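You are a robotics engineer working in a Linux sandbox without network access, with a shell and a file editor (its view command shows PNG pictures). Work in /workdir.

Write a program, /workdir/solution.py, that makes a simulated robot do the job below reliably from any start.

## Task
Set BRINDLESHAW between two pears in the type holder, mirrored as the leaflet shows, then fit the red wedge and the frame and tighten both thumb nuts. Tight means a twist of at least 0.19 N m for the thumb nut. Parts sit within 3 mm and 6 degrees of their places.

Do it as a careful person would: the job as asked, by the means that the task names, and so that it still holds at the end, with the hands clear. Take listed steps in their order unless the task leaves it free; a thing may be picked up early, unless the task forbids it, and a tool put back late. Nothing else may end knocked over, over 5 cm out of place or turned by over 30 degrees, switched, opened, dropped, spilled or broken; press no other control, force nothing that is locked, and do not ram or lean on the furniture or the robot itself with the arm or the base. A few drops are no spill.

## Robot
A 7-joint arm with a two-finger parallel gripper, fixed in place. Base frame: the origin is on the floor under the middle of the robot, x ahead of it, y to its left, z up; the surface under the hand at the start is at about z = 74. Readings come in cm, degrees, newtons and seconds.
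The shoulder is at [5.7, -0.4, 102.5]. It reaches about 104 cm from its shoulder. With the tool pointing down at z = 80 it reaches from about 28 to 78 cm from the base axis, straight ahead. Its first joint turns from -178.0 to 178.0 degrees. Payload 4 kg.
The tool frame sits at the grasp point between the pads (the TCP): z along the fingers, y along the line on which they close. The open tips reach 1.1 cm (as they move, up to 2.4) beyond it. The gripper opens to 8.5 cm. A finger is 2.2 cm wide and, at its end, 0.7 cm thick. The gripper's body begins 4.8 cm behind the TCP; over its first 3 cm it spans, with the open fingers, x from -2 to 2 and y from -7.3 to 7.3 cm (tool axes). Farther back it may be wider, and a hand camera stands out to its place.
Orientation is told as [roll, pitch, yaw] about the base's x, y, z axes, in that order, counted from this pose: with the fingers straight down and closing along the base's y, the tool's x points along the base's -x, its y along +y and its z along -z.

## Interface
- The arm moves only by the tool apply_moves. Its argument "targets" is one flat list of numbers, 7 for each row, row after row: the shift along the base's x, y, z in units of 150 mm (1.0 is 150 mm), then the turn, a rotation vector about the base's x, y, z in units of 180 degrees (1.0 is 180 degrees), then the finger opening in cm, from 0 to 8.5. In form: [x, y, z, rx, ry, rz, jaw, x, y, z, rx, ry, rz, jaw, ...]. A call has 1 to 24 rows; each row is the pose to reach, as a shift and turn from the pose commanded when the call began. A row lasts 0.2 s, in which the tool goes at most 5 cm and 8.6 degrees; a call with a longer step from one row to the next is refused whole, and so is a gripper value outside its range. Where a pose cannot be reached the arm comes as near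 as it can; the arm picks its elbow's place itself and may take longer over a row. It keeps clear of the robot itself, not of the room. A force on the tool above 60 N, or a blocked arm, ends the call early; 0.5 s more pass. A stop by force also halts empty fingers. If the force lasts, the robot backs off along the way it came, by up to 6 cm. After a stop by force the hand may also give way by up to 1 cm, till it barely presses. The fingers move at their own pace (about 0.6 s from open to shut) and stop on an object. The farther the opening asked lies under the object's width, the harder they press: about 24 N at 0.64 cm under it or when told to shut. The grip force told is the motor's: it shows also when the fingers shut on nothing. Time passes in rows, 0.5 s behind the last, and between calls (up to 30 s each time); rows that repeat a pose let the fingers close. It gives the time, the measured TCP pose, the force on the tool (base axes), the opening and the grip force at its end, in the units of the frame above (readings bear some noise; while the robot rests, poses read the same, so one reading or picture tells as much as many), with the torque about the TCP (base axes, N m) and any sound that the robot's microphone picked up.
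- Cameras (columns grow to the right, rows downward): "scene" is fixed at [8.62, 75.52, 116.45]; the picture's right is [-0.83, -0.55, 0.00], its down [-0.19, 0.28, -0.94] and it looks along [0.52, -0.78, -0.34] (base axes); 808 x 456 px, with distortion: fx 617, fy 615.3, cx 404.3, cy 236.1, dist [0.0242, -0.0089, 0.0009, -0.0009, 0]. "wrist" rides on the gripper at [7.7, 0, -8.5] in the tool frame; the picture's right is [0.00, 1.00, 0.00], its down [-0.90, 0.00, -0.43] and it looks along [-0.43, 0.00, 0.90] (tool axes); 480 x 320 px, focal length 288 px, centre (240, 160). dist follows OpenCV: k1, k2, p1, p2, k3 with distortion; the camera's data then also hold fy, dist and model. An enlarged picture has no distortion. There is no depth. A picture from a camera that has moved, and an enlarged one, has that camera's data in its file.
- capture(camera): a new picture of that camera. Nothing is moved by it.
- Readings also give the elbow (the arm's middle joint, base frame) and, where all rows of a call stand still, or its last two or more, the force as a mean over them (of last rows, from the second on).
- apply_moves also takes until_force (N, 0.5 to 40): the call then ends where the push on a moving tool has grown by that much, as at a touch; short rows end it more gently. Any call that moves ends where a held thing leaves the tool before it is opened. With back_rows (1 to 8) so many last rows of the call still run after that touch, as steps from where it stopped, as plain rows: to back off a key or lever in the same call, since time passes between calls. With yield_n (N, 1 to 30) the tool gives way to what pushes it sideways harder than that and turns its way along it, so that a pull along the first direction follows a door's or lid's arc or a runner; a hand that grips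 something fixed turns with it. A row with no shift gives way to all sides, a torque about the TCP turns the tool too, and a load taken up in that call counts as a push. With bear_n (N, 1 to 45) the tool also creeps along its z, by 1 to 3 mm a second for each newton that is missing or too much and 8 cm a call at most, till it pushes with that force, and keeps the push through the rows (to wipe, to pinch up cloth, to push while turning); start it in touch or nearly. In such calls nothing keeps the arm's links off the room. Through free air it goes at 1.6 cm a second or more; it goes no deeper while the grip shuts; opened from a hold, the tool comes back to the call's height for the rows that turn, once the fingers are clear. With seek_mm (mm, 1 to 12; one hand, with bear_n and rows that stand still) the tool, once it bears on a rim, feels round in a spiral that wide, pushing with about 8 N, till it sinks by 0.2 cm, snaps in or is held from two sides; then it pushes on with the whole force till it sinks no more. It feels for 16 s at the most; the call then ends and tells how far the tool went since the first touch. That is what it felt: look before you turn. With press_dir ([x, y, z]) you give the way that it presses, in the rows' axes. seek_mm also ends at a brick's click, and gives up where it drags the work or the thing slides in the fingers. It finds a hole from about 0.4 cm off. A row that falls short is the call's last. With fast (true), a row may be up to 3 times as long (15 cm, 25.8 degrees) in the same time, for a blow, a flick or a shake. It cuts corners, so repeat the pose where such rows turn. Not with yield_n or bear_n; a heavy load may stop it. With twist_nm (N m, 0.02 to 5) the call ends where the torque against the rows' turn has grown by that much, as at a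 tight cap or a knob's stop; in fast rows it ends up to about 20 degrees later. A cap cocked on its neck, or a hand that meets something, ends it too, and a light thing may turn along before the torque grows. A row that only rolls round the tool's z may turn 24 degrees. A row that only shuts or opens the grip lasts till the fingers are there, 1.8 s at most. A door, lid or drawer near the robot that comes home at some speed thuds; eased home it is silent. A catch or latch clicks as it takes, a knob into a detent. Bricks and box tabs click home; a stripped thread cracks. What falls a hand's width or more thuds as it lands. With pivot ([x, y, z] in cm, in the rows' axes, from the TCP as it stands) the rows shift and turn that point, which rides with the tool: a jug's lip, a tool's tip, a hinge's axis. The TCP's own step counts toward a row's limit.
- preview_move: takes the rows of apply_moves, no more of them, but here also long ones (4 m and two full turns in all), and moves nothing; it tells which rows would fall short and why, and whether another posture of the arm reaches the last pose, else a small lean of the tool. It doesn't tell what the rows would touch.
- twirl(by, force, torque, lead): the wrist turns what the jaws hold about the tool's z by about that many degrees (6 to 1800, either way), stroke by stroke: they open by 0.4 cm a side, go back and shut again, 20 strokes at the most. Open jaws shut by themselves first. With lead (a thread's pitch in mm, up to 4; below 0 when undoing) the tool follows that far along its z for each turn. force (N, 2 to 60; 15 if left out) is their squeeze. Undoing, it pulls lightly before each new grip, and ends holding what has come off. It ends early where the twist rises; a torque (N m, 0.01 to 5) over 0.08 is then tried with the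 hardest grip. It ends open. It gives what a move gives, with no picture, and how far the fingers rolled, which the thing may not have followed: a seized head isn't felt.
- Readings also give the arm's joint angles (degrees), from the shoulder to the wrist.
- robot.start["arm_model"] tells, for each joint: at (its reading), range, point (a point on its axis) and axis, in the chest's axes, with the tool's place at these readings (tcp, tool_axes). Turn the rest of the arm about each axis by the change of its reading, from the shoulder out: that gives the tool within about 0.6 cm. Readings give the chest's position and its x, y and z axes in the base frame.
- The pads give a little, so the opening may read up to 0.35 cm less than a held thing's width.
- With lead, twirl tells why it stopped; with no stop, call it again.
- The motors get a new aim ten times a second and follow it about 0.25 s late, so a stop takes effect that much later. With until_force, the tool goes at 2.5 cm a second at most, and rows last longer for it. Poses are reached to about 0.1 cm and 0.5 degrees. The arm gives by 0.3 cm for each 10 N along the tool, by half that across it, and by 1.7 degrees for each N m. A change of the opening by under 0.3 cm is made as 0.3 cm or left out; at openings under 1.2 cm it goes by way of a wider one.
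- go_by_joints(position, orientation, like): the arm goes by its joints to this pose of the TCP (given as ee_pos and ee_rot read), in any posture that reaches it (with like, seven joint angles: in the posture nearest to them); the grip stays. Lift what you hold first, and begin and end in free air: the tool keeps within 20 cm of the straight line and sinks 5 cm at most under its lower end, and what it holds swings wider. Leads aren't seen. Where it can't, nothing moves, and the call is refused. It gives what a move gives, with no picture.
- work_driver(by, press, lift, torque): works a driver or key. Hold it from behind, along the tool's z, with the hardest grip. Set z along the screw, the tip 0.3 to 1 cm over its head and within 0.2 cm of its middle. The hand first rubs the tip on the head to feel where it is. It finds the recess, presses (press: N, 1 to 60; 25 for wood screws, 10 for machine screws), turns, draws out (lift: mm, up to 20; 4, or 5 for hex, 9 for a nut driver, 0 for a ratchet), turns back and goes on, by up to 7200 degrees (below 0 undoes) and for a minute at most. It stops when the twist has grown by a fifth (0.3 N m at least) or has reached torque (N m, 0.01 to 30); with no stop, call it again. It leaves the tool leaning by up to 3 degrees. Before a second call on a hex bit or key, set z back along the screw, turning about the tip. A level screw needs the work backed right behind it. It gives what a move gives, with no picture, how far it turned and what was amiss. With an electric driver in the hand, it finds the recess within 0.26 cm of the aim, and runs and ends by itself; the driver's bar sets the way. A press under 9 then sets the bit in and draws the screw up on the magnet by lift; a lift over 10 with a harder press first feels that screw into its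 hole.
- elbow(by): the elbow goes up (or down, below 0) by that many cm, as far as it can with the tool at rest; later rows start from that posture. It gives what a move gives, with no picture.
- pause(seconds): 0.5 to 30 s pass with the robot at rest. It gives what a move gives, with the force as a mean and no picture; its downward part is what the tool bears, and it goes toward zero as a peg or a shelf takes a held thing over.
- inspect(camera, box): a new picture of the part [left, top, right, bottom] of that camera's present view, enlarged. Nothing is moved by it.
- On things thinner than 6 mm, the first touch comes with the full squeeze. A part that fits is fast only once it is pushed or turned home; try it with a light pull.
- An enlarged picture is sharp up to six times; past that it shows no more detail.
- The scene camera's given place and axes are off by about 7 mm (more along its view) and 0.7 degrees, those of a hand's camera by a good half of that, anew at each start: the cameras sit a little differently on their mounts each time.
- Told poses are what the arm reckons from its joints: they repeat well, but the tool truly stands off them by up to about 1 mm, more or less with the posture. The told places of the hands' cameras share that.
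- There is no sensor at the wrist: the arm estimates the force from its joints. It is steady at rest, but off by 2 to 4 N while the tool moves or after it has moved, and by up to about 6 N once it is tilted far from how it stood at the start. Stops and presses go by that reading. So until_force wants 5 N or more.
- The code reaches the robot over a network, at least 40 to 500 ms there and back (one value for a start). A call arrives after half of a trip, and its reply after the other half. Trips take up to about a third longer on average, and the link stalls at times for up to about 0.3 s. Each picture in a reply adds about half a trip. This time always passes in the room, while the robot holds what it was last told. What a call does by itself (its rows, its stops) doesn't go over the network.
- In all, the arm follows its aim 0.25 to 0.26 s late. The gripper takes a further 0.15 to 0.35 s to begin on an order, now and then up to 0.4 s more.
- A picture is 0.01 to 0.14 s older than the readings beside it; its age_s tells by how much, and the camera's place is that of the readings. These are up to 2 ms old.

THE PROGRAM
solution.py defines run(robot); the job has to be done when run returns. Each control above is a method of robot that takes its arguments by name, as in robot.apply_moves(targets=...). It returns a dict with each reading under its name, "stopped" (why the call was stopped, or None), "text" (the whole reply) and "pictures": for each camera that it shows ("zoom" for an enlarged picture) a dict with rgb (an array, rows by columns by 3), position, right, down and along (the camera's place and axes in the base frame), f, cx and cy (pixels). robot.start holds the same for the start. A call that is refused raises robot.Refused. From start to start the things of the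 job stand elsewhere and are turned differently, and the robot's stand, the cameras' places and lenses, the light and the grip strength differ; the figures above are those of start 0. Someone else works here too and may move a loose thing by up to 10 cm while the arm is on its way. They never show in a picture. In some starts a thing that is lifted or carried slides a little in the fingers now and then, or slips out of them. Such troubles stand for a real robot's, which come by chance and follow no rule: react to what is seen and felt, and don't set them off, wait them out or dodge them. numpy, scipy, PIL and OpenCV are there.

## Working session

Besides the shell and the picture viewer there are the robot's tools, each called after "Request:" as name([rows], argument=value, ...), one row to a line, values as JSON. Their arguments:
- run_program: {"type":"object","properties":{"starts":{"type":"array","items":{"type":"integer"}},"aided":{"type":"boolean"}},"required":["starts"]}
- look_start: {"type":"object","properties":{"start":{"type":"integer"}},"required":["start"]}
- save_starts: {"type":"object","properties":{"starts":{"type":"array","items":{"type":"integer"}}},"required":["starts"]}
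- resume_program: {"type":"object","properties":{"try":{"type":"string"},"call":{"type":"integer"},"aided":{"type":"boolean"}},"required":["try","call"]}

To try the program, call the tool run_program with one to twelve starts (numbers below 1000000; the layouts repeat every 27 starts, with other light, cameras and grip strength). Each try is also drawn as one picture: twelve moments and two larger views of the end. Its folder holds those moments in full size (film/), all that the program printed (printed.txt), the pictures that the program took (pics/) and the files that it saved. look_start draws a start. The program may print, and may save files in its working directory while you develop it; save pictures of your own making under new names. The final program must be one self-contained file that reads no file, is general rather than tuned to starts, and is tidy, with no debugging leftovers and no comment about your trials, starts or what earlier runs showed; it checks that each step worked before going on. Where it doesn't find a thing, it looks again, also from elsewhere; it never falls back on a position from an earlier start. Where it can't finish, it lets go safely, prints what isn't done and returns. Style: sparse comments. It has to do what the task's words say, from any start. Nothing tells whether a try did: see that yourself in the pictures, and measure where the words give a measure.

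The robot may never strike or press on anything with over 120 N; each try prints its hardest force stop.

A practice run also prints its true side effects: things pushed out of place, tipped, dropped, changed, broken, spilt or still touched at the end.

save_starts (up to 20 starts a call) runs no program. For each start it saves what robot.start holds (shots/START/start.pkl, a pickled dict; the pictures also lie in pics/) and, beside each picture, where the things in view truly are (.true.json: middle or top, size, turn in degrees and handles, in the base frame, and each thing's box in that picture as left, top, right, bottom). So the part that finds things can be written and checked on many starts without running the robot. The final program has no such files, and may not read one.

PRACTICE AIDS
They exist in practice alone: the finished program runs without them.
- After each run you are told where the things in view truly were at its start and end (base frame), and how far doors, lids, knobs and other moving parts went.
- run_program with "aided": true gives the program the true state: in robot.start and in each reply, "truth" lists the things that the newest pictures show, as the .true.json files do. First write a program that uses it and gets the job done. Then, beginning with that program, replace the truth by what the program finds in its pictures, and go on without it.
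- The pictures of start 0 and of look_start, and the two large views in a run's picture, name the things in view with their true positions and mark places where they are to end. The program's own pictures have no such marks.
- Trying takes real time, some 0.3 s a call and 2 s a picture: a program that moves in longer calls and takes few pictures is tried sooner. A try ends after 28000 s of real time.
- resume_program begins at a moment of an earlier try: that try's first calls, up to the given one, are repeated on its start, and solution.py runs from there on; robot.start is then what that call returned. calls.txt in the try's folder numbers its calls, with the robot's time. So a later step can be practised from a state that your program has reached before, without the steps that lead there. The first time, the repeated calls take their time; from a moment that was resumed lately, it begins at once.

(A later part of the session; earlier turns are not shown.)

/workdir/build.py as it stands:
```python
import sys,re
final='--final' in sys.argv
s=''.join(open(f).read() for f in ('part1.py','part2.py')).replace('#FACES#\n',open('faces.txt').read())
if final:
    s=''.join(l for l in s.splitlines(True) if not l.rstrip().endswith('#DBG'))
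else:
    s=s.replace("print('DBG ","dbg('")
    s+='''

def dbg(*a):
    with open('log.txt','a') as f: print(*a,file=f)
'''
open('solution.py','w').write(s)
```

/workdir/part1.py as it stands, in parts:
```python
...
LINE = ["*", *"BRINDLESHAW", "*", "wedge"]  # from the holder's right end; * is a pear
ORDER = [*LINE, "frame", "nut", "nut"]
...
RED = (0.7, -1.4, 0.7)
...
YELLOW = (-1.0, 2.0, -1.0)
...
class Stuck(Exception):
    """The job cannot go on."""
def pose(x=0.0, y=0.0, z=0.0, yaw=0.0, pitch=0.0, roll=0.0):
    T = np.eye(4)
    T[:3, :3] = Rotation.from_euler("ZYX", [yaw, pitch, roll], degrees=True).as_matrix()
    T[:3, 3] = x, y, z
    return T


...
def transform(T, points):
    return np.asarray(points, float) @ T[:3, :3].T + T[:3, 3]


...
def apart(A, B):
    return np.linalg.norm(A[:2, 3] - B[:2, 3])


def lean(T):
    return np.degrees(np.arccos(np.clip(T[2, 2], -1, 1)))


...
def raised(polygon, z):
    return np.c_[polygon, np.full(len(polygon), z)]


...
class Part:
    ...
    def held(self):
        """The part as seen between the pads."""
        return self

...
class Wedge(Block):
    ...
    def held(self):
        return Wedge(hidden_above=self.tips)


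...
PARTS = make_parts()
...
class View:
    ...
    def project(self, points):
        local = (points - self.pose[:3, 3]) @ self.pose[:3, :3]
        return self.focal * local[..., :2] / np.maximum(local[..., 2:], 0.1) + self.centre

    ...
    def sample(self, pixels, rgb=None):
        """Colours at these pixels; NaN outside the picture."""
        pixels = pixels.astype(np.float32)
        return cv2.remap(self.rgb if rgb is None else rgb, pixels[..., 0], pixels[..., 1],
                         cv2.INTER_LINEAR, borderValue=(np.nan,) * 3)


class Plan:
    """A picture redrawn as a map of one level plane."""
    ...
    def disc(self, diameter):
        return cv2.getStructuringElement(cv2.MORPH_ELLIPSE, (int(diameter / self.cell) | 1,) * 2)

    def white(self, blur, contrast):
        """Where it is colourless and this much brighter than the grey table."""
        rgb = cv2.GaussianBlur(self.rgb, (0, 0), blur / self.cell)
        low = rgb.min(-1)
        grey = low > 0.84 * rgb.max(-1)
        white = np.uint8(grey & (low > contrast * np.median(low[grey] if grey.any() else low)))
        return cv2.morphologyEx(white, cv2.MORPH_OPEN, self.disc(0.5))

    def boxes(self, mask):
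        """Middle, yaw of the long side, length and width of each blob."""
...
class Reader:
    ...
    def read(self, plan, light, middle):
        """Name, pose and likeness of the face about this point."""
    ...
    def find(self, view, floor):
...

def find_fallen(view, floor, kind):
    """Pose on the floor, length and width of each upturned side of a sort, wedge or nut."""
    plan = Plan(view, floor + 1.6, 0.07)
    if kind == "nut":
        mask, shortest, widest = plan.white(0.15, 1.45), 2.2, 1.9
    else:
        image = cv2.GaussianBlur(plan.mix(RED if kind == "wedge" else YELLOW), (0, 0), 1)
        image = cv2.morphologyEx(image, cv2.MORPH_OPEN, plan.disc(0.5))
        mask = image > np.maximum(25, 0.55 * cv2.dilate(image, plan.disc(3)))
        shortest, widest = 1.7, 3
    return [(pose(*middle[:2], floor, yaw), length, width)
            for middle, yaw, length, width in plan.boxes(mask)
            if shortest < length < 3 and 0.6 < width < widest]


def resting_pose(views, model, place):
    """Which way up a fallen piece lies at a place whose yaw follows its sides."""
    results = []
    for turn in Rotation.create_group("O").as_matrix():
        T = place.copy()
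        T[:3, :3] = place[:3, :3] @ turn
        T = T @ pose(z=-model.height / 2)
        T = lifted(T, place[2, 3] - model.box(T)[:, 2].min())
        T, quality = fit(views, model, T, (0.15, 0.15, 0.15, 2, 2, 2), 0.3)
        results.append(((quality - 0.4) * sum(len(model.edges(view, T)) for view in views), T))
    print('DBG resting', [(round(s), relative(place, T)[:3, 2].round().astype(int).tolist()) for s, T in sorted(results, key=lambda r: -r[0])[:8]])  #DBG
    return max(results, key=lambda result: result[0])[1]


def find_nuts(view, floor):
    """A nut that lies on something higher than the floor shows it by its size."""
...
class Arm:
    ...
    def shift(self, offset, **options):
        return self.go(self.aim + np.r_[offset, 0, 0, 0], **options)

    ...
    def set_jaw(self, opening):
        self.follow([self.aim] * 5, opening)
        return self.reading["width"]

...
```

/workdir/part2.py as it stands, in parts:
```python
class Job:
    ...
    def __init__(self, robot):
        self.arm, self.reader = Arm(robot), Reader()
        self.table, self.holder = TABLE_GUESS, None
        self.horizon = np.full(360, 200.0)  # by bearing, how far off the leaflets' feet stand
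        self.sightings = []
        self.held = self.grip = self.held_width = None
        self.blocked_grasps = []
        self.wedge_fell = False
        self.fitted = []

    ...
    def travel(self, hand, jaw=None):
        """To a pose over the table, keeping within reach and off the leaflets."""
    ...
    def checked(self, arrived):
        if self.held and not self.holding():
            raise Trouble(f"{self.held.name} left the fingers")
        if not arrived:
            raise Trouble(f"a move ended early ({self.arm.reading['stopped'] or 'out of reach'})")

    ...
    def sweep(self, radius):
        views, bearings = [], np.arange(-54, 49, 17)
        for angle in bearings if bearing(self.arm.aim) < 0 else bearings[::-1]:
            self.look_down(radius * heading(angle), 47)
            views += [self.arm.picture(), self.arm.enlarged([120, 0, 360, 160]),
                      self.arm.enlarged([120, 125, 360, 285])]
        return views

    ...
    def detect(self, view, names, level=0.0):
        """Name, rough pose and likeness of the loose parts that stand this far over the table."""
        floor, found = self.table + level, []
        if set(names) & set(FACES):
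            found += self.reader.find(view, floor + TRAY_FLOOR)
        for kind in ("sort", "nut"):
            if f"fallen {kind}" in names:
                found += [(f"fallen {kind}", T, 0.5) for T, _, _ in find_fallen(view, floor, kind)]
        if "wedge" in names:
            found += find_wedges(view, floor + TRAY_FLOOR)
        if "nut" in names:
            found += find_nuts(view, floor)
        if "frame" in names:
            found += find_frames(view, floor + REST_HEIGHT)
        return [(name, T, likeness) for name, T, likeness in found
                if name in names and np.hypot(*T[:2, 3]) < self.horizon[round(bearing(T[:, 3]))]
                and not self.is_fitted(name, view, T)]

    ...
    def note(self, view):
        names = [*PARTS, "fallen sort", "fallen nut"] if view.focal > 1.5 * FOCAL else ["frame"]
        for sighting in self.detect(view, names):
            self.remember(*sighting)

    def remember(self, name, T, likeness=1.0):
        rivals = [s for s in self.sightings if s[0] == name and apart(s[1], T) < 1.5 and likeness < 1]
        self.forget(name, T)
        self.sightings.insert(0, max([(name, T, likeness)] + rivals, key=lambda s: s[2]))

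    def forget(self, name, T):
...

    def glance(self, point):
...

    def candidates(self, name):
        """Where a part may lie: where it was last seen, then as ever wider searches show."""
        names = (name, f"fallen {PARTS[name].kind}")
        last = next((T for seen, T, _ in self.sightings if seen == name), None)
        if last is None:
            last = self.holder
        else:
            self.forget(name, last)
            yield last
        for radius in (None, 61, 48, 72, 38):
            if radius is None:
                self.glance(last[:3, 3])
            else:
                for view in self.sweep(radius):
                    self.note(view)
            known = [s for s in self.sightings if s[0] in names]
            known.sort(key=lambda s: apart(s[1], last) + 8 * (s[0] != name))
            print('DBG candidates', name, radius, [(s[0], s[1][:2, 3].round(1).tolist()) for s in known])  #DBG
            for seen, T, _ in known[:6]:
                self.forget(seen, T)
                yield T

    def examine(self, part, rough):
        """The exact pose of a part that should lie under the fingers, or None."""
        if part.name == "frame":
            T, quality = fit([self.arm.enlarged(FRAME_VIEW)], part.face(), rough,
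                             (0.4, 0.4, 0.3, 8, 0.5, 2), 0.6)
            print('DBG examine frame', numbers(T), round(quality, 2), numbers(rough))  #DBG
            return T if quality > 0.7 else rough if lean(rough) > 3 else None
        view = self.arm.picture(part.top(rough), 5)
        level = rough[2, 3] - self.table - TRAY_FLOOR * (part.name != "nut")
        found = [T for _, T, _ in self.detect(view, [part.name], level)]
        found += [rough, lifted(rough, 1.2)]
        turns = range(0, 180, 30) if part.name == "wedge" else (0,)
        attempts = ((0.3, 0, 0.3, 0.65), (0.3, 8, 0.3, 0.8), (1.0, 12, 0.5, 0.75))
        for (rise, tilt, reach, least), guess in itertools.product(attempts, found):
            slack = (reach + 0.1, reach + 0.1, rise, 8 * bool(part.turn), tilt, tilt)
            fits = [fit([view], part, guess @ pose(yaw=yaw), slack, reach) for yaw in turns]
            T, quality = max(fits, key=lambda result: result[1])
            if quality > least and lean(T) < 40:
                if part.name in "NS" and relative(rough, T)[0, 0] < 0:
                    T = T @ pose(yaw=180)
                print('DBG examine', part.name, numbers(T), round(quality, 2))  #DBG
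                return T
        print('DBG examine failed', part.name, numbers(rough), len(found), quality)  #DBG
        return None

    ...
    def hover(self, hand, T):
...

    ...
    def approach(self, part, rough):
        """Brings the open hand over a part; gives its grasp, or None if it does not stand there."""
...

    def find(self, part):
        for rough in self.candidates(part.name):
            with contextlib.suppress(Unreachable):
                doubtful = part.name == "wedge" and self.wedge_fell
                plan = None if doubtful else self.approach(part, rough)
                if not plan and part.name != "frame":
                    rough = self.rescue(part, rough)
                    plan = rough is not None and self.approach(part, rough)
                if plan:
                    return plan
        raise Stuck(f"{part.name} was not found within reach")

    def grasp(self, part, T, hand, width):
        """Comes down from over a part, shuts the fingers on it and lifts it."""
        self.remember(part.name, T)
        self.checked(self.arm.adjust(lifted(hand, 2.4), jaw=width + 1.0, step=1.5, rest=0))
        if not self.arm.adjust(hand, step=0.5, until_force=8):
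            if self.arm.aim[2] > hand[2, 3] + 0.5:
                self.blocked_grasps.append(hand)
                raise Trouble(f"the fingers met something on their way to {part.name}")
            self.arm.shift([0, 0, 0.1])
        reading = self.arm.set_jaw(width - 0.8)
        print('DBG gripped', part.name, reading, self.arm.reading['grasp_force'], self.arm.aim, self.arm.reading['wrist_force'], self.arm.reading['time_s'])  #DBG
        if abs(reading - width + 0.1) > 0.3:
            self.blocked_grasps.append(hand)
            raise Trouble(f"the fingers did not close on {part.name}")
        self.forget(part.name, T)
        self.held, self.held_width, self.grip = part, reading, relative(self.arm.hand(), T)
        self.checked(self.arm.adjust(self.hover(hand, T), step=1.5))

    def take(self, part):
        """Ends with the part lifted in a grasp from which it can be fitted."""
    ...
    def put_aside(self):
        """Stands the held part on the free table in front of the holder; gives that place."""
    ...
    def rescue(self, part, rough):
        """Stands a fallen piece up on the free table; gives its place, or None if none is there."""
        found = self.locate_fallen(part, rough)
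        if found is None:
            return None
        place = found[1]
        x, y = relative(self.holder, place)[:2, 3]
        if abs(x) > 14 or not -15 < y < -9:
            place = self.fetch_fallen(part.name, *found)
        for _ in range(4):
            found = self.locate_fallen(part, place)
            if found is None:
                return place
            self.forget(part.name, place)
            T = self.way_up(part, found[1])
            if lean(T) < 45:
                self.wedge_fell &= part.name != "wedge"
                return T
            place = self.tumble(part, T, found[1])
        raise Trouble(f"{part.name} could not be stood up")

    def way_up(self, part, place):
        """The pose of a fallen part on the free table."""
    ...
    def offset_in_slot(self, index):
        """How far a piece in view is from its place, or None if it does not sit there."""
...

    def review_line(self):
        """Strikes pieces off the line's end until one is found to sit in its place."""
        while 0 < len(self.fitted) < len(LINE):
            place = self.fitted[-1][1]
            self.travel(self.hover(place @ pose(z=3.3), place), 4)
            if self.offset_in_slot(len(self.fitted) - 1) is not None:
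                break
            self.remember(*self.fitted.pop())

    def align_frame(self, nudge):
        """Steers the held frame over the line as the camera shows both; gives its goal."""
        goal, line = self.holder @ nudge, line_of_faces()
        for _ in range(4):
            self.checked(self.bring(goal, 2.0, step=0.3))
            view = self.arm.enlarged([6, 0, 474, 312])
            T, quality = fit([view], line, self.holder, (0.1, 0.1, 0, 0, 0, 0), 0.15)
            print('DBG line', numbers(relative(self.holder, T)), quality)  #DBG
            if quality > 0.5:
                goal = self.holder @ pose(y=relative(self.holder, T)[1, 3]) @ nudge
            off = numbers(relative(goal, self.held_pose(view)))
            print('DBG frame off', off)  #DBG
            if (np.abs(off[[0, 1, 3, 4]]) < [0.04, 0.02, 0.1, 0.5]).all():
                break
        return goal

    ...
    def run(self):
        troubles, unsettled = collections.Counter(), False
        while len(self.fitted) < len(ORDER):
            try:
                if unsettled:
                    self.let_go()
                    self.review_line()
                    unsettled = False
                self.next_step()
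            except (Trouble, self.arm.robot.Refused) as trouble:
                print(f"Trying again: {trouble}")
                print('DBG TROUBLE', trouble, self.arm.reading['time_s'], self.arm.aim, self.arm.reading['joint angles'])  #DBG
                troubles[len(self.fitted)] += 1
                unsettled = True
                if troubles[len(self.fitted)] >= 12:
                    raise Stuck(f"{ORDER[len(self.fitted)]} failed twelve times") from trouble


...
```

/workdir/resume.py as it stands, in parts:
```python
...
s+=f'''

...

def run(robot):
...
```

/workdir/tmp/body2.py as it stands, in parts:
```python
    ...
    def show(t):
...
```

```bash
cd /workdir && python3 - <<'E'
s=open('part1.py').read()
old=s[s.index("def find_fallen(view, floor, kind):"):s.index("def resting_pose(")]
new='''def find_fallen(view, floor, kind):
    """Pose on the floor, length and width of each upturned side of a sort, wedge or nut."""
    plan = Plan(view, floor + 1.6, 0.07)
    rgb = cv2.GaussianBlur(plan.rgb, (0, 0), 1)
    if kind == "nut":
        mask = plan.white(0.15, 1.45)
    elif kind == "sort":
        mask = rgb @ YELLOW > 0.25 * rgb.mean(-1) + 2
    else:
        red = cv2.morphologyEx(rgb @ RED, cv2.MORPH_OPEN, plan.disc(0.5))
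        mask = red > np.maximum(25, 0.55 * cv2.dilate(red, plan.disc(3)))
    shortest, widest = (2.2, 1.9) if kind == "nut" else (1.7, 3)
    grid = raised(np.mgrid[-3:4, -3:4].reshape(2, -1).T / 9, 1.6)
    found = []
    for middle, yaw, length, width in plan.boxes(
            cv2.morphologyEx(np.uint8(mask), cv2.MORPH_OPEN, plan.disc(0.5))):
        T = pose(*middle[:2], floor, yaw)
        green = view.sample(view.project(transform(T, grid * [length, width, 1]))[None])[0, :, 1]
        lettered = kind == "sort" and not np.percentile(green, 5) > 0.5 * np.median(green)
        if shortest < length < 3 and 0.6 < width < widest and not lettered:
            found.append((T, length, width))
    return found


'''
s=s.replace(old,new)
s=s.replace('''    """Which way up a fallen piece lies at a place whose yaw follows its sides."""''','''    """Which way up a fallen piece lies at a place whose yaw follows its sides, or None."""''')
s=s.replace('''    return max(results, key=lambda result: result[0])[1]


def find_nuts''','''    score, T = max(results, key=lambda result: result[0])
    return T if score > -100 else None


def find_nuts''')
open('part1.py','w').write(s)

s=open('part2.py').read()
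s=s.replace('''        self.wedge_fell = False
''','''        self.disturbed = set()  # names of parts that may have fallen over
        self.wedge_fell = False
''')
old=s[s.index("        for kind in (\"sort\", \"nut\"):"):s.index("        if \"wedge\" in names:")]
new='''        upright = [T for _, T, _ in found]
        for kind in ("sort", "nut"):
            if f"fallen {kind}" in names:
                found += [(f"fallen {kind}", T, 0.5) for T, _, _ in find_fallen(view, floor, kind)
                          if all(apart(T, other) > 1.35 for other in upright)]
'''
s=s.replace(old,new)
old=s[s.index("    def candidates(self, name):"):s.index("    def examine(self")]
new='''    def candidates(self, name, fallen):
        """Where a part may lie: where it was seen, then as ever wider searches show."""
        names = (name, f"fallen {PARTS[name].kind}") if fallen else (name,)
        known = sorted((s for s in self.sightings if s[0] == name), key=lambda s: -s[2])
        last = known[0][1] if known else self.holder
        if known:
            self.forget(name, last)
            yield last
        for radius in (None, 61, 48, 72, 38):
            if radius is None:
                self.glance(last[:3, 3])
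            else:
                for view in self.sweep(radius):
                    self.note(view)
            known = [s for s in self.sightings if s[0] in names]
            known.sort(key=lambda s: apart(s[1], last) + 8 * (s[0] != name))
            print('DBG candidates', name, radius, [(s[0], s[1][:2, 3].round(1).tolist()) for s in known])  #DBG
            for seen, T, _ in known[:6]:
                self.forget(seen, T)
                yield T

'''
s=s.replace(old,new)
old=s[s.index("    def find(self, part):"):s.index("    def grasp(self")]
new='''    def find(self, part):
        for fallen in (part.name in self.disturbed, True):
            for rough in self.candidates(part.name, fallen):
                with contextlib.suppress(Unreachable):
                    doubtful = part.name == "wedge" and self.wedge_fell
                    plan = None if doubtful else self.approach(part, rough)
                    if not plan and fallen and part.name != "frame":
                        rough = self.rescue(part, rough)
                        plan = rough is not None and self.approach(part, rough)
                    if plan:
                        return plan
        raise Stuck(f"{part.name} was not found within reach")

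'''
s=s.replace(old,new)
s=s.replace('''            T = self.way_up(part, found[1])
            if lean(T) < 45:
''','''            T = self.way_up(part, found[1])
            if T is None:
                return None
            if lean(T) < 45:
''')
old=s[s.index("    def review_line(self):"):s.index("    def align_frame(")]
new='''    def line_end_sits(self):
        if not 0 < len(self.fitted) < len(LINE):
            return True
        place = self.fitted[-1][1]
        self.travel(self.hover(place @ pose(z=4.3), place), 4)
        return self.offset_in_slot(len(self.fitted) - 1) is not None

    def review_line(self):
        """Clears the line's end, and strikes off pieces that have left their places."""
        if self.line_end_sits():
            return
        self.take(PARTS[LINE[len(self.fitted)]])
        self.put_aside()
        while not self.line_end_sits():
            name, place = self.fitted.pop()
            self.disturbed.add(name)
            self.remember(name, place)

'''
s=s.replace(old,new)
s=s.replace('''                troubles[len(self.fitted)] += 1
''','''                self.disturbed.add(ORDER[len(self.fitted)])
                troubles[len(self.fitted)] += 1
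''')
open('part2.py','w').write(s)
E
python3 build.py; python3 tmp/t4.py; grep -h "^resting" runs/0[23]*/log.txt | cut -c1-110
```

```text
10
resting [(76, [-1, 0, 0]), (40, [0, -1, 0]), (40, [0, -1, 0]), (39, [0, 1, 0]), (39, [0, 1, 0]), (21, [-1, 0, 
resting [(143, [-1, 0, 0]), (52, [-1, 0, 0]), (13, [0, 0, -1]), (12, [0, 0, -1]), (6, [0, -1, 0]), (4, [0, 1, 
resting [(150, [-1, 0, 0]), (147, [-1, 0, 0]), (125, [1, 0, 0]), (125, [1, 0, 0]), (63, [0, 0, -1]), (63, [0, 
resting [(128, [-1, 0, 0]), (127, [-1, 0, 0]), (110, [1, 0, 0]), (109, [1, 0, 0]), (35, [0, 0, -1]), (35, [0, 
resting [(227, [-1, 0, 0]), (227, [-1, 0, 0]), (95, [1, 0, 0]), (94, [1, 0, 0]), (34, [0, 0, -1]), (33, [0, 0,
resting [(175, [1, 0, 0]), (153, [1, 0, 0]), (88, [-1, 0, 0]), (87, [-1, 0, 0]), (-6, [0, 0, -1]), (-6, [0, 0,
resting [(187, [-1, 0, 0]), (133, [-1, 0, 0]), (56, [1, 0, 0]), (54, [1, 0, 0]), (25, [0, -1, 0]), (24, [0, 1,
resting [(144, [1, 0, 0]), (67, [1, 0, 0]), (62, [0, 1, 0]), (61, [0, -1, 0]), (61, [-1, 0, 0]), (60, [0, 1, 0
resting [(233, [0, 0, -1]), (232, [0, 0, -1]), (211, [0, 0, 1]), (209, [0, 0, 1]), (109, [-1, 0, 0]), (108, [-
resting [(341, [1, 0, 0]), (341, [1, 0, 0]), (205, [0, 0, 1]), (205, [0, 0, 1]), (124, [-1, 0, 0]), (124, [-1,
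resting [(291, [0, 0, 1]), (291, [0, 0, 1]), (138, [1, 0, 0]), (138, [1, 0, 0]), (126, [-1, 0, 0]), (126, [-1,
resting [(231, [1, 0, 0]), (231, [1, 0, 0]), (127, [0, 0, 1]), (127, [0, 0, 1]), (87, [0, 0, -1]), (87, [0, 0,
resting [(311, [0, 0, 1]), (311, [0, 0, 1]), (151, [1, 0, 0]), (151, [1, 0, 0]), (115, [0, 0, -1]), (112, [0, 
resting [(215, [0, 1, 0]), (215, [0, 1, 0]), (60, [-1, 0, 0]), (60, [-1, 0, 0]), (14, [1, 0, 0]), (13, [1, 0, 
resting [(265, [0, 0, 1]), (265, [0, 0, 1]), (126, [-1, 0, 0]), (126, [-1, 0, 0]), (105, [1, 0, 0]), (105, [1,
resting [(332, [-1, 0, 0]), (332, [-1, 0, 0]), (172, [0, 0, 1]), (172, [0, 0, 1]), (125, [1, 0, 0]), (125, [1,
resting [(281, [0, 0, 1]), (281, [0, 0, 1]), (113, [1, 0, 0]), (112, [1, 0, 0]), (107, [-1, 0, 0]), (107, [-1,
resting [(287, [0, -1, 0]), (287, [0, -1, 0]), (90, [-1, 0, 0]), (90, [-1, 0, 0]), (72, [1, 0, 0]), (70, [1, 0
resting [(263, [0, 0, 1]), (263, [0, 0, 1]), (171, [-1, 0, 0]), (171, [-1, 0, 0]), (163, [1, 0, 0]), (163, [1,
resting [(204, [0, -1, 0]), (204, [0, -1, 0]), (75, [-1, 0, 0]), (74, [-1, 0, 0]), (27, [0, 1, 0]), (27, [0, 1
resting [(310, [0, 0, 1]), (310, [0, 0, 1]), (181, [-1, 0, 0]), (181, [-1, 0, 0]), (174, [1, 0, 0]), (174, [1,
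resting [(180, [-1, 0, 0]), (115, [-1, 0, 0]), (75, [1, 0, 0]), (73, [1, 0, 0]), (53, [0, -1, 0]), (53, [0, -1
resting [(243, [-1, 0, 0]), (241, [-1, 0, 0]), (127, [1, 0, 0]), (127, [1, 0, 0]), (101, [0, 0, -1]), (101, [0
resting [(-204, [0, 0, -1]), (-206, [0, 0, -1]), (-214, [0, 0, -1]), (-217, [0, 0, -1]), (-271, [0, 1, 0]), (-
```

View /workdir/tmp/a.png

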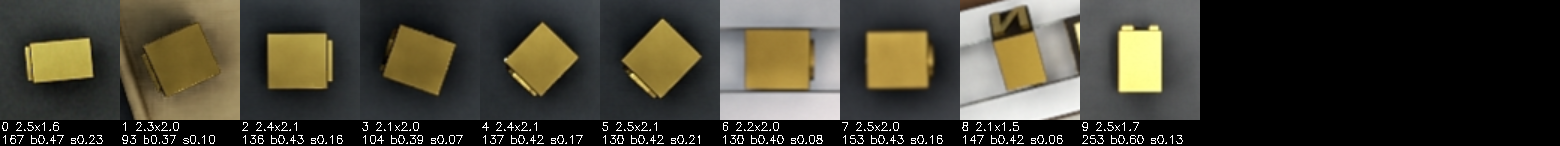

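```bash
cd /workdir && sed -i 's/if shortest < length < 3 and 0.6 < width < widest and not lettered/if shortest < length < 3.3 and 0.6 < width < widest and not lettered/' part1.py && awk '$2>312 && $2<336' runs/036_start20/calls.txt | tr '\n' ';'; cat > tmp/body.py <<'E'
def restore(job, n):
    for i, name in enumerate(ORDER[:n]):
        job.fitted.append((name, job.place(i) if i < len(LINE) else job.holder))
    job.sightings = [s for s in job.sightings if (s[0] not in ORDER[:n] or s[0]=='*') and 'fallen' not in s[0]]

def body(job):
    restore(job, 7)
    carry = job.carry
    plan = {7: [(0.9, 0, 0)], 8: [(1.6, 0, 0)], 9: [(-0.2, 0.6, 0)], 10: [(0.5, -0.5, 1)], 11: [(-1, 0.3, 2)], 12: [(1.2, 0.8, 1)], 13: [(0.7, 0.2, 0)]}
    def dropping(T):
        k = len(job.fitted)
        p = plan.get(k)
        if p and job.held.top_edges is not None and job.held.name == ORDER[k] and T[2, 3] > 75.5:
            x, y, z = p.pop(0)
            carry(job.place(k) @ pose(x, y))
            job.arm.shift([0, 0, z])
            dbg('INJECT', job.held.name, x, y, job.arm.aim, job.arm.reading['time_s'])
            job.arm.set_jaw(job.held_width + 1.5); job.arm.shift([0, 0, 5]); job.arm.set_jaw(0.0); job.arm.set_jaw(0.0)
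            job.checked(True)
        carry(T)
    job.carry = dropping
    ORDER[15:] = []
    job.run()
E
python3 resume.py 036_start20 tmp/body.py; grep -n "held L" runs/036_start20/log.txt
```

```text
203 312.4 s apply_moves;204 314.2 s apply_moves;205 316.3 s apply_moves;206 317.9 s apply_moves;207 321.2 s apply_moves;208 322.6 s apply_moves;209 322.8 s inspect;210 324.3 s apply_moves;211 325.9 s apply_moves;212 327.8 s apply_moves;213 329.2 s apply_moves;214 331.4 s apply_moves;215 333.4 s apply_moves;216 335.1 s apply_moves;217 335.2 s inspect;93:held L [-0.05 -0.02  0.06  0.06 -0.13  0.04] 1.03 tight 0.98  322.6
```

Request:
resume_program(try="036_start20", call=217)

```text
start 20: the program crashed; ended at 1203 s after 505 calls; force stops 0; side effects: type a is still touched; picture: runs/037_start20/film.png
truly, at the start (base frame, cm): pear ornament middle [53.8, 26.8, 75.6], turned 94.0 degrees; letter b type middle [58.5, 20.3, 75.6], turned 2.0 degrees; letter r type middle [53.5, -38.3, 75.6], turned -82.0 degrees; letter i type middle [48.2, 27.7, 75.6], turned -103.0 degrees; letter n type middle [61.2, -48.4, 75.6], turned 115.0 degrees; letter d type middle [47.3, 22.1, 75.6], turned -102.0 degrees; letter l type middle [54.5, -43.9, 75.6], turned -178.0 degrees; letter e type middle [60.1, -42.8, 75.6], turned -74.0 degrees; letter s type middle [52.9, 21.2, 75.6], turned -90.0 degrees; letter h type middle [60.3, 31.5, 75.6], turned -110.0 degrees; letter a type middle [49.1, 33.3, 75.6], turned 174.0 degrees; letter w type middle [54.7, 32.4, 75.6], turned -112.0 degrees; pear ornament middle [55.6, -49.5, 75.6], turned -75.0 degrees; locking wedge middle [48.9, -44.9, 75.4], turned 10.0 degrees; locking frame middle [64.2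, -6.3, 75.7], turned -96.0 degrees; thumb nut middle [73.2, -2.7, 74.5], turned -85.0 degrees
truly, at the end (base frame, cm): pear ornament middle [51.5, -19.8, 77.2], turned -90.0 degrees; letter b type middle [51.5, -18.3, 77.2], turned -90.0 degrees; letter r type middle [51.5, -16.7, 77.2], turned -90.0 degrees; letter i type middle [51.5, -15.4, 77.2], turned -90.0 degrees; letter n type middle [51.5, -14.2, 77.2], turned -90.0 degrees; letter d type middle [51.5, -12.6, 77.2], turned -90.0 degrees; letter l type middle [51.5, -11.2, 77.2], turned -90.0 degrees; letter e type middle [51.5, -9.8, 77.2], turned -90.0 degrees; letter s type middle [51.5, -8.3, 77.2], turned -90.0 degrees; letter h type middle [51.5, -6.7, 77.2], turned -91.0 degrees; letter a type middle [54.7, -7.6, 80.6], turned -171.0 degrees; letter w type middle [54.7, 32.4, 75.6], turned -112.0 degrees; locking frame middle [64.2, -6.3, 75.7], turned -96.0 degrees; thumb nut middle [73.2, -2.7, 74.5], turned -85.0 degrees; frame rest middle [64.2, -6.3, 74.7], turned -96.0 degrees; letter o type middle [59.4, 25.9, 75.6], turned -91.0 degrees
Trying again: E left the fingers
Trying again: S left the fingers
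Trying again: H left the fingers
Trying again: H left the fingers
Trying again: H left the fingers
Trying again: A left the fingers
Trying again: the fingers did not close on the fallen A
Trying again: A left the fingers
Trying again: a move ended early (out of reach)
Trying again: a move ended early (out of reach)
Trying again: a move ended early (out of reach)
Trying again: a move ended early (out of reach)
Trying again: a move ended early (out of reach)
Trying again: a move ended early (out of reach)
Trying again: a move ended early (out of reach)
Trying again: a move ended early (out of reach)
Trying again: a move ended early (out of reach)
Traceback (most recent call last):
  File "solution.py", line 1531, in run
    self.let_go()
    ~~~~~~~~~~~^^
  File "solution.py", line 1517, in let_go
    self.put_aside()
    ~~~~~~~~~~~~~~^^
  File "solution.py", line 1243, in put_aside
    self.carry(goal)
    ~~~~~~~~~~^^^^^^
  File "solution.py", line 1582, in dropping
    carry(T)
    ~~~~~^^^
  File "solution.py", line 1215, in carry
    self.travel(self.hover(T @ np.linalg.inv(self.grip), T))
    ~~~~~~~~~~~^^^^^^^^^^^^^^^^^^^^^^^^^^^^^^^^^^^^^^^^^^^^^
  File "solution.py", line 856, in travel
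    self.checked(self.arm.go(stop, jaw, rest=2 if stop is goal else 0))
    ~~~~~~~~~~~~^^^^^^^^^^^^^^^^^^^^^^^^^^^^^^^^^^^^^^^^^^^^^^^^^^^^^^^
  File "solution.py", line 865, in checked
    raise Trouble(f"a move ended early ({self.arm.reading['stopped'] or 'out of reach'})")
<run_path>.Trouble: a move ended early (out of reach)

The above exception was the direct cause of the following exception:

Traceback (most recent call last):
  File "solution.py", line 1596, in run
    body(job)
    ~~~~^^^^^
  File "solution.py", line 1585, in body
    job.run()
    ~~~~~~~^^
  File "solution.py", line 1542, in run
    raise Stuck(f"{ORDER[len(self.fitted)]} failed twelve times") from trouble
<run_path>.Stuck: A failed twelve times
```

```bash
cd /workdir; grep -v "bring\|crowding\|elbow" runs/037_start20/log.txt | cut -c1-230 | head -110
```

```text
candidates E None []
candidates E 61 [('E', [60.1, -42.8])]
examine E [ 60.07 -42.85  74.27 -73.64  -0.     0.  ] 0.99
gripped E 2.0 45.2 [ 59.94 -42.41  77.53 286.36   0.     0.  ] [-2.0, 0.7, 2.4] 391.3
INJECT E 0.9 0 [ 51.41 -10.26  82.62 270.04   0.     0.  ] 397.0
TROUBLE E left the fingers 404.2 [ 51.41 -10.26  87.62 270.04   0.     0.  ] [-17.2, 32.1, -6.6, 96.9, 4.6, 51.3, 98.9]
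set L [-0.11  0.05  0.    0.02 -0.    0.  ] 1.0
not seen from above E [ 51.41 -10.26  73.96   0.    -0.     0.  ]
fallen [51.4  -8.93 73.96 90.   -0.    0.  ] 2.45 2.1
fetch fallen 2.0 43.8 [51.46 -8.94 79.19 90.   -0.3   0.1 ]
fallen [ 39.77 -10.01  73.96 165.96  -0.     0.  ] 2.5487138748168947 2.192186622619629
resting [(134, [1, 0, 0]), (74, [-1, 0, 0]), (68, [-1, 0, 0]), (66, [1, 0, 0]), (58, [0, -1, 0]), (20, [0, 1, 0]), (19, [0, 1, 0]), (7, [0, 0, -1])]
gripped E 2.0 35.8 [ 38.83  -9.72  76.72 -14.04 -20.     0.  ] [-0.8, -1.3, 1.2] 484.0
examine E [  39.86  -10.16   73.95 -104.16   -0.      0.  ] 0.89
gripped E 2.0 44.8 [ 39.97  -9.72  77.2  255.84   0.     0.  ] [0.0, -2.1, 1.9] 529.8
held E [ 0.03  0.03  0.   -0.11 -0.64  0.02] 1.05 tight 1.0  534.4
set E [-0.03 -0.01  0.    0.07 -0.    0.  ] 1.0
way up [ 1.37 12.4 ]
examine S [ 52.8   21.07  74.34 -89.97  -0.     0.  ] 0.99
gripped S 2.0 44.4 [ 52.8   21.49  77.6  270.03   0.     0.  ] [0.3, -3.8, 2.6] 564.0
INJECT S 1.6 0 [ 51.4   -9.51  82.62 270.04   0.     0.  ] 569.4
TROUBLE S left the fingers 576.6 [ 51.4   -9.51  87.62 270.04   0.     0.  ] [-8.3, 31.2, 5.8, 98.1, -4.2, 50.6, 105.9]
set E [-0.04 -0.    0.    0.17 -0.    0.  ] 0.2
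way up [ 1.79 12.54]
examine S [ 51.42  -9.88  78.27 -89.92  -0.     0.  ] 0.83
examine S [ 51.43  -9.89  78.29 -89.96  -0.     0.  ] 0.83
gripped S 2.0 44.4 [ 51.43  -9.47  81.54 270.04   0.     0.  ] [0.1, -3.3, 2.0] 597.9
held S [-0.03  0.08 -0.04  0.37 -0.22 -0.07] 1.05 tight 1.0  603.0
set E [-0.07 -0.02  0.    0.08 -0.    0.  ] 1.0
way up [ 1.49 12.8 ]
examine S [ 39.9  -10.01  73.89 165.68  -0.     0.  ] 0.99
gripped S 2.0 44.9 [ 40.31 -10.11  77.14 165.68   0.     0.  ] [-0.3, -0.4, 4.4] 633.2
held S [-0.05  0.01  0.05 -0.07 -0.41  0.02] 1.05 tight 1.0  639.9
set S [-0.09 -0.05  0.    0.09 -0.    0.  ] 1.0
examine H [60.24 31.38 74.27 69.68 -0.    0.  ] 0.84
gripped H 2.0 44.9 [ 60.39  31.79  77.53 249.68   0.     0.  ] [-1.3, -2.5, 3.2] 665.9
INJECT H -0.2 0.6 [ 51.98  -6.19  82.62 270.04   0.     0.  ] 671.6
TROUBLE H left the fingers 678.6 [ 51.98  -6.19  87.62 270.04   0.     0.  ] [-12.2, 31.7, -6.5, 97.5, 4.3, 50.8, 94.0]
set S [-0.06 -0.02  0.    0.07 -0.    0.  ] 1.0
not seen from above H [51.98 -6.19 73.96  0.   -0.    0.  ]
candidates H None [('fallen sort', [41.6, -6.5])]
not seen from above H [ 41.6   -6.48  73.96 180.    -0.     0.  ]
fallen [ 41.6   -6.53  73.96 180.    -0.     0.  ] 2.3800000000000003 1.6800000000000002
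fallen [ 41.6   -6.53  73.96 180.    -0.     0.  ] 2.3800000000000003 1.6800000000000002
resting [(132, [1, 0, 0]), (127, [1, 0, 0]), (90, [-1, 0, 0]), (89, [-1, 0, 0]), (-43, [0, 0, -1]), (-43, [0, 0, -1]), (-104, [1, 0, 0]), (-106, [-1, 0, 0])]
gripped H 1.51 34.6 [ 40.58  -6.49  76.73   0.   -20.     0.  ] [-1.3, -0.3, 0.9] 740.7
TROUBLE H left the fingers 753.9 [ 55.71 -16.19  81.53 244.1   65.6    0.4 ] [-33.1, 67.4, 27.6, 81.7, 103.9, -98.8, -24.5]
set S [-0.03  0.06  0.    0.05 -0.    0.  ] 1.0
not seen from above H [ 55.71 -16.19  73.96   0.    -0.     0.  ]
fallen [ 58.41 -18.04  73.96  90.    -0.     0.  ] 2.45 2.24
fallen [ 58.48 -18.07  73.96  90.    -0.     0.  ] 2.5200000000000005 2.24
fetch fallen 2.32 39.4 [ 58.48 -18.07  76.48 180.     0.     0.  ]
fallen [ 39.85 -10.03  73.96  75.96  -0.     0.  ] 2.49778133392334 2.192186622619629
resting [(58, [-1, 0, 0]), (39, [-1, 0, 0]), (12, [1, 0, 0]), (12, [1, 0, 0]), (9, [0, -1, 0]), (-23, [0, -1, 0]), (-28, [0, 1, 0]), (-28, [0, 1, 0])]
gripped H 2.0 39.5 [ 39.65 -11.04  76.72  75.96 -20.     0.  ] [-1.7, -0.6, 4.5] 838.6
TROUBLE H left the fingers 840.2 [ 39.64 -11.02  81.29  75.9  -19.9   -0.3 ] [-19.6, 33.2, 20.7, 119.9, -43.1, 46.0, -31.0]
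set S [-0.07 -0.01  0.    0.12 -0.    0.  ] 1.0
not seen from above H [ 39.64 -11.02  73.96   0.    -0.     0.  ]
fallen [ 39.8  -10.11  73.96  75.96  -0.     0.  ] 2.5317364501953126 2.175209197998047
fallen [ 39.8  -10.09  73.96  75.96  -0.     0.  ] 2.5317364501953126 2.175209197998047
resting [(65, [-1, 0, 0]), (52, [-1, 0, 0]), (-13, [1, 0, 0]), (-18, [1, 0, 0]), (-76, [0, 0, -1]), (-77, [0, 0, -1]), (-109, [0, 0, -1]), (-109, [0, 0, -1])]
gripped H 2.0 34.9 [ 39.58 -11.13  76.72  75.96 -20.     0.  ] [-3.9, -0.3, 1.9] 897.4
examine H [ 39.81 -10.07  73.94  75.82  -0.     0.  ] 0.69
gripped H 2.0 45.2 [ 39.91  -9.65  77.2  255.82   0.     0.  ] [-0.7, 1.4, 3.4] 937.6
held H [ 0.03 -0.   -0.01 -0.75 -0.39  0.05] 1.04 tight 0.99  942.4
set H [-0.1  -0.01  0.   -0.32 -0.    0.  ] 1.0
examine A [ 48.98  33.25  74.35 174.34  -0.     0.  ] 0.99
gripped A 2.0 44.3 [ 49.32  33.22  77.6  174.34   0.     0.  ] [-1.0, -0.7, 3.7] 967.1
INJECT A 0.5 -0.5 [ 50.87  -5.38  83.62 270.04   0.     0.  ] 973.3
TROUBLE A left the fingers 980.5 [ 50.87  -5.38  88.62 270.04   0.     0.  ] [-24.9, 32.3, -26.9, 98.7, 17.7, 53.3, 80.9]
set H [-0.07  0.01  0.   -0.28 -0.    0.  ] 1.0
not seen from above A [50.87 -5.38 73.96  0.   -0.    0.  ]
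fallen [51.59 -4.52 73.96  3.81 -0.    0.  ] 2.4167901611328126 2.0396275901794434
fetch fallen 0.72 0.2 [ 51.61  -4.57  80.91 183.9    0.1   -0.1 ]
TROUBLE the fingers did not close on the fallen A 995.3 [ 51.61  -4.57  80.91 183.9    0.1   -0.1 ] [-7.2, 37.5, -1.8, 102.6, 1.5, 39.9, 8.6]
set H [-0.08  0.04  0.   -0.32 -0.    0.  ] 1.0
not seen from above A [51.59 -4.52 73.96  3.81 -0.    0.  ]
fallen [ 51.55  -4.63  73.96 180.    -0.     0.  ] 2.3800000000000003 2.1
fetch fallen 2.45 45.0 [51.51 -4.09 79.4  90.3  25.6   0.2 ]
fallen [ 39.95  -9.92  73.96 165.96  -0.     0.  ] 2.429871635437012 2.175209197998047
resting [(137, [1, 0, 0]), (118, [1, 0, 0]), (110, [-1, 0, 0]), (110, [-1, 0, 0]), (-67, [0, 0, -1]), (-67, [0, 0, -1]), (-73, [0, 1, 0]), (-86, [0, -1, 0])]
gripped A 2.0 45.2 [ 38.94  -9.74  76.72 -14.04 -20.     0.  ] [-1.0, -0.3, 2.8] 1079.5
examine A [39.85 -9.94 73.93 75.25 -0.    0.  ] 1.0
gripped A 2.0 45.1 [ 39.77 -10.27  77.19  75.25   0.     0.  ] [-2.2, -1.1, 5.9] 1130.6
TROUBLE A left the fingers 1137.1 [ 42.77  -2.46  82.66 237.6    0.    -0.2 ] [-31.8, 33.9, -38.7, 117.7, 33.0, 39.6, 29.1]
set H [-0.04  0.06  0.   -0.56 -0.    0.  ] 1.0
not seen from above A [42.77 -2.46 73.96  0.   -0.    0.  ]
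fallen [ 40.02  -0.38  73.96 135.    -0.     0.  ] 2.4458786773681642 1.851908874511719
fallen [ 40.02  -0.38  73.96 135.    -0.     0.  ] 2.4458786773681642 1.851908874511719
fallen [ 40.01  -0.37  73.96 135.    -0.     0.  ] 2.4953759384155276 1.851908874511719
resting [(174, [1, 0, 0]), (123, [1, 0, 0]), (120, [-1, 0, 0]), (119, [-1, 0, 0]), (14, [0, 0, -1]), (14, [0, 0, -1]), (-8, [0, -1, 0]), (-8, [0, -1, 0])]
gripped A 1.67 35.2 [ 39.3    0.38  76.73 315.   -20.     0.  ] [0.2, 0.8, 2.1] 1181.9
TROUBLE a move ended early (out of reach) 1188.7 [ 57.12  -9.02  81.34 282.2   29.6    0.1 ] [-175.3, -79.2, -95.4, 71.1, -84.9, 117.3, 166.3]
TROUBLE a move ended early (out of reach) 1190.6 [ 56.89  -8.9   82.84 281.7   29.5    0.1 ] [-175.1, -77.3, -95.8, 71.6, -83.0, 117.4, 166.0]
TROUBLE a move ended early (out of reach) 1192.5 [ 56.49  -8.87  82.8  281.2   30.3    0.2 ] [-175.3, -77.2, -96.1, 72.5, -82.9, 117.7, 166.4]
TROUBLE a move ended early (out of reach) 1194.3 [ 56.29  -8.76  82.9  281.1   30.6    0.6 ] [-175.2, -77.0, -96.2, 73.5, -82.9, 117.7, 167.0]
TROUBLE a move ended early (out of reach) 1195.2 [ 55.93  -8.74  82.84 280.9   31.     0.3 ] [-175.3, -77.1, -96.2, 73.8, -82.6, 118.0, 167.4]
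TROUBLE a move ended early (out of reach) 1197.1 [ 55.67  -8.64  82.8  280.4   31.6    0.4 ] [-175.4, -77.1, -96.5, 74.6, -82.6, 118.2, 167.6]
TROUBLE a move ended early (out of reach) 1199.0 [ 55.35  -8.51  82.86 279.9   31.6    0.4 ] [-175.1, -76.4, -97.3, 75.8, -81.7, 117.5, 167.9]
TROUBLE a move ended early (out of reach) 1200.9 [ 55.07  -8.55  82.86 279.5   32.2    0.7 ] [-175.3, -76.3, -97.4, 76.7, -81.7, 117.6, 168.4]
TROUBLE a move ended early (out of reach) 1202.8 [ 54.78  -8.43  82.8  279.4   32.3    0.6 ] [-175.1, -76.4, -97.4, 77.3, -81.5, 117.7, 168.8]
```

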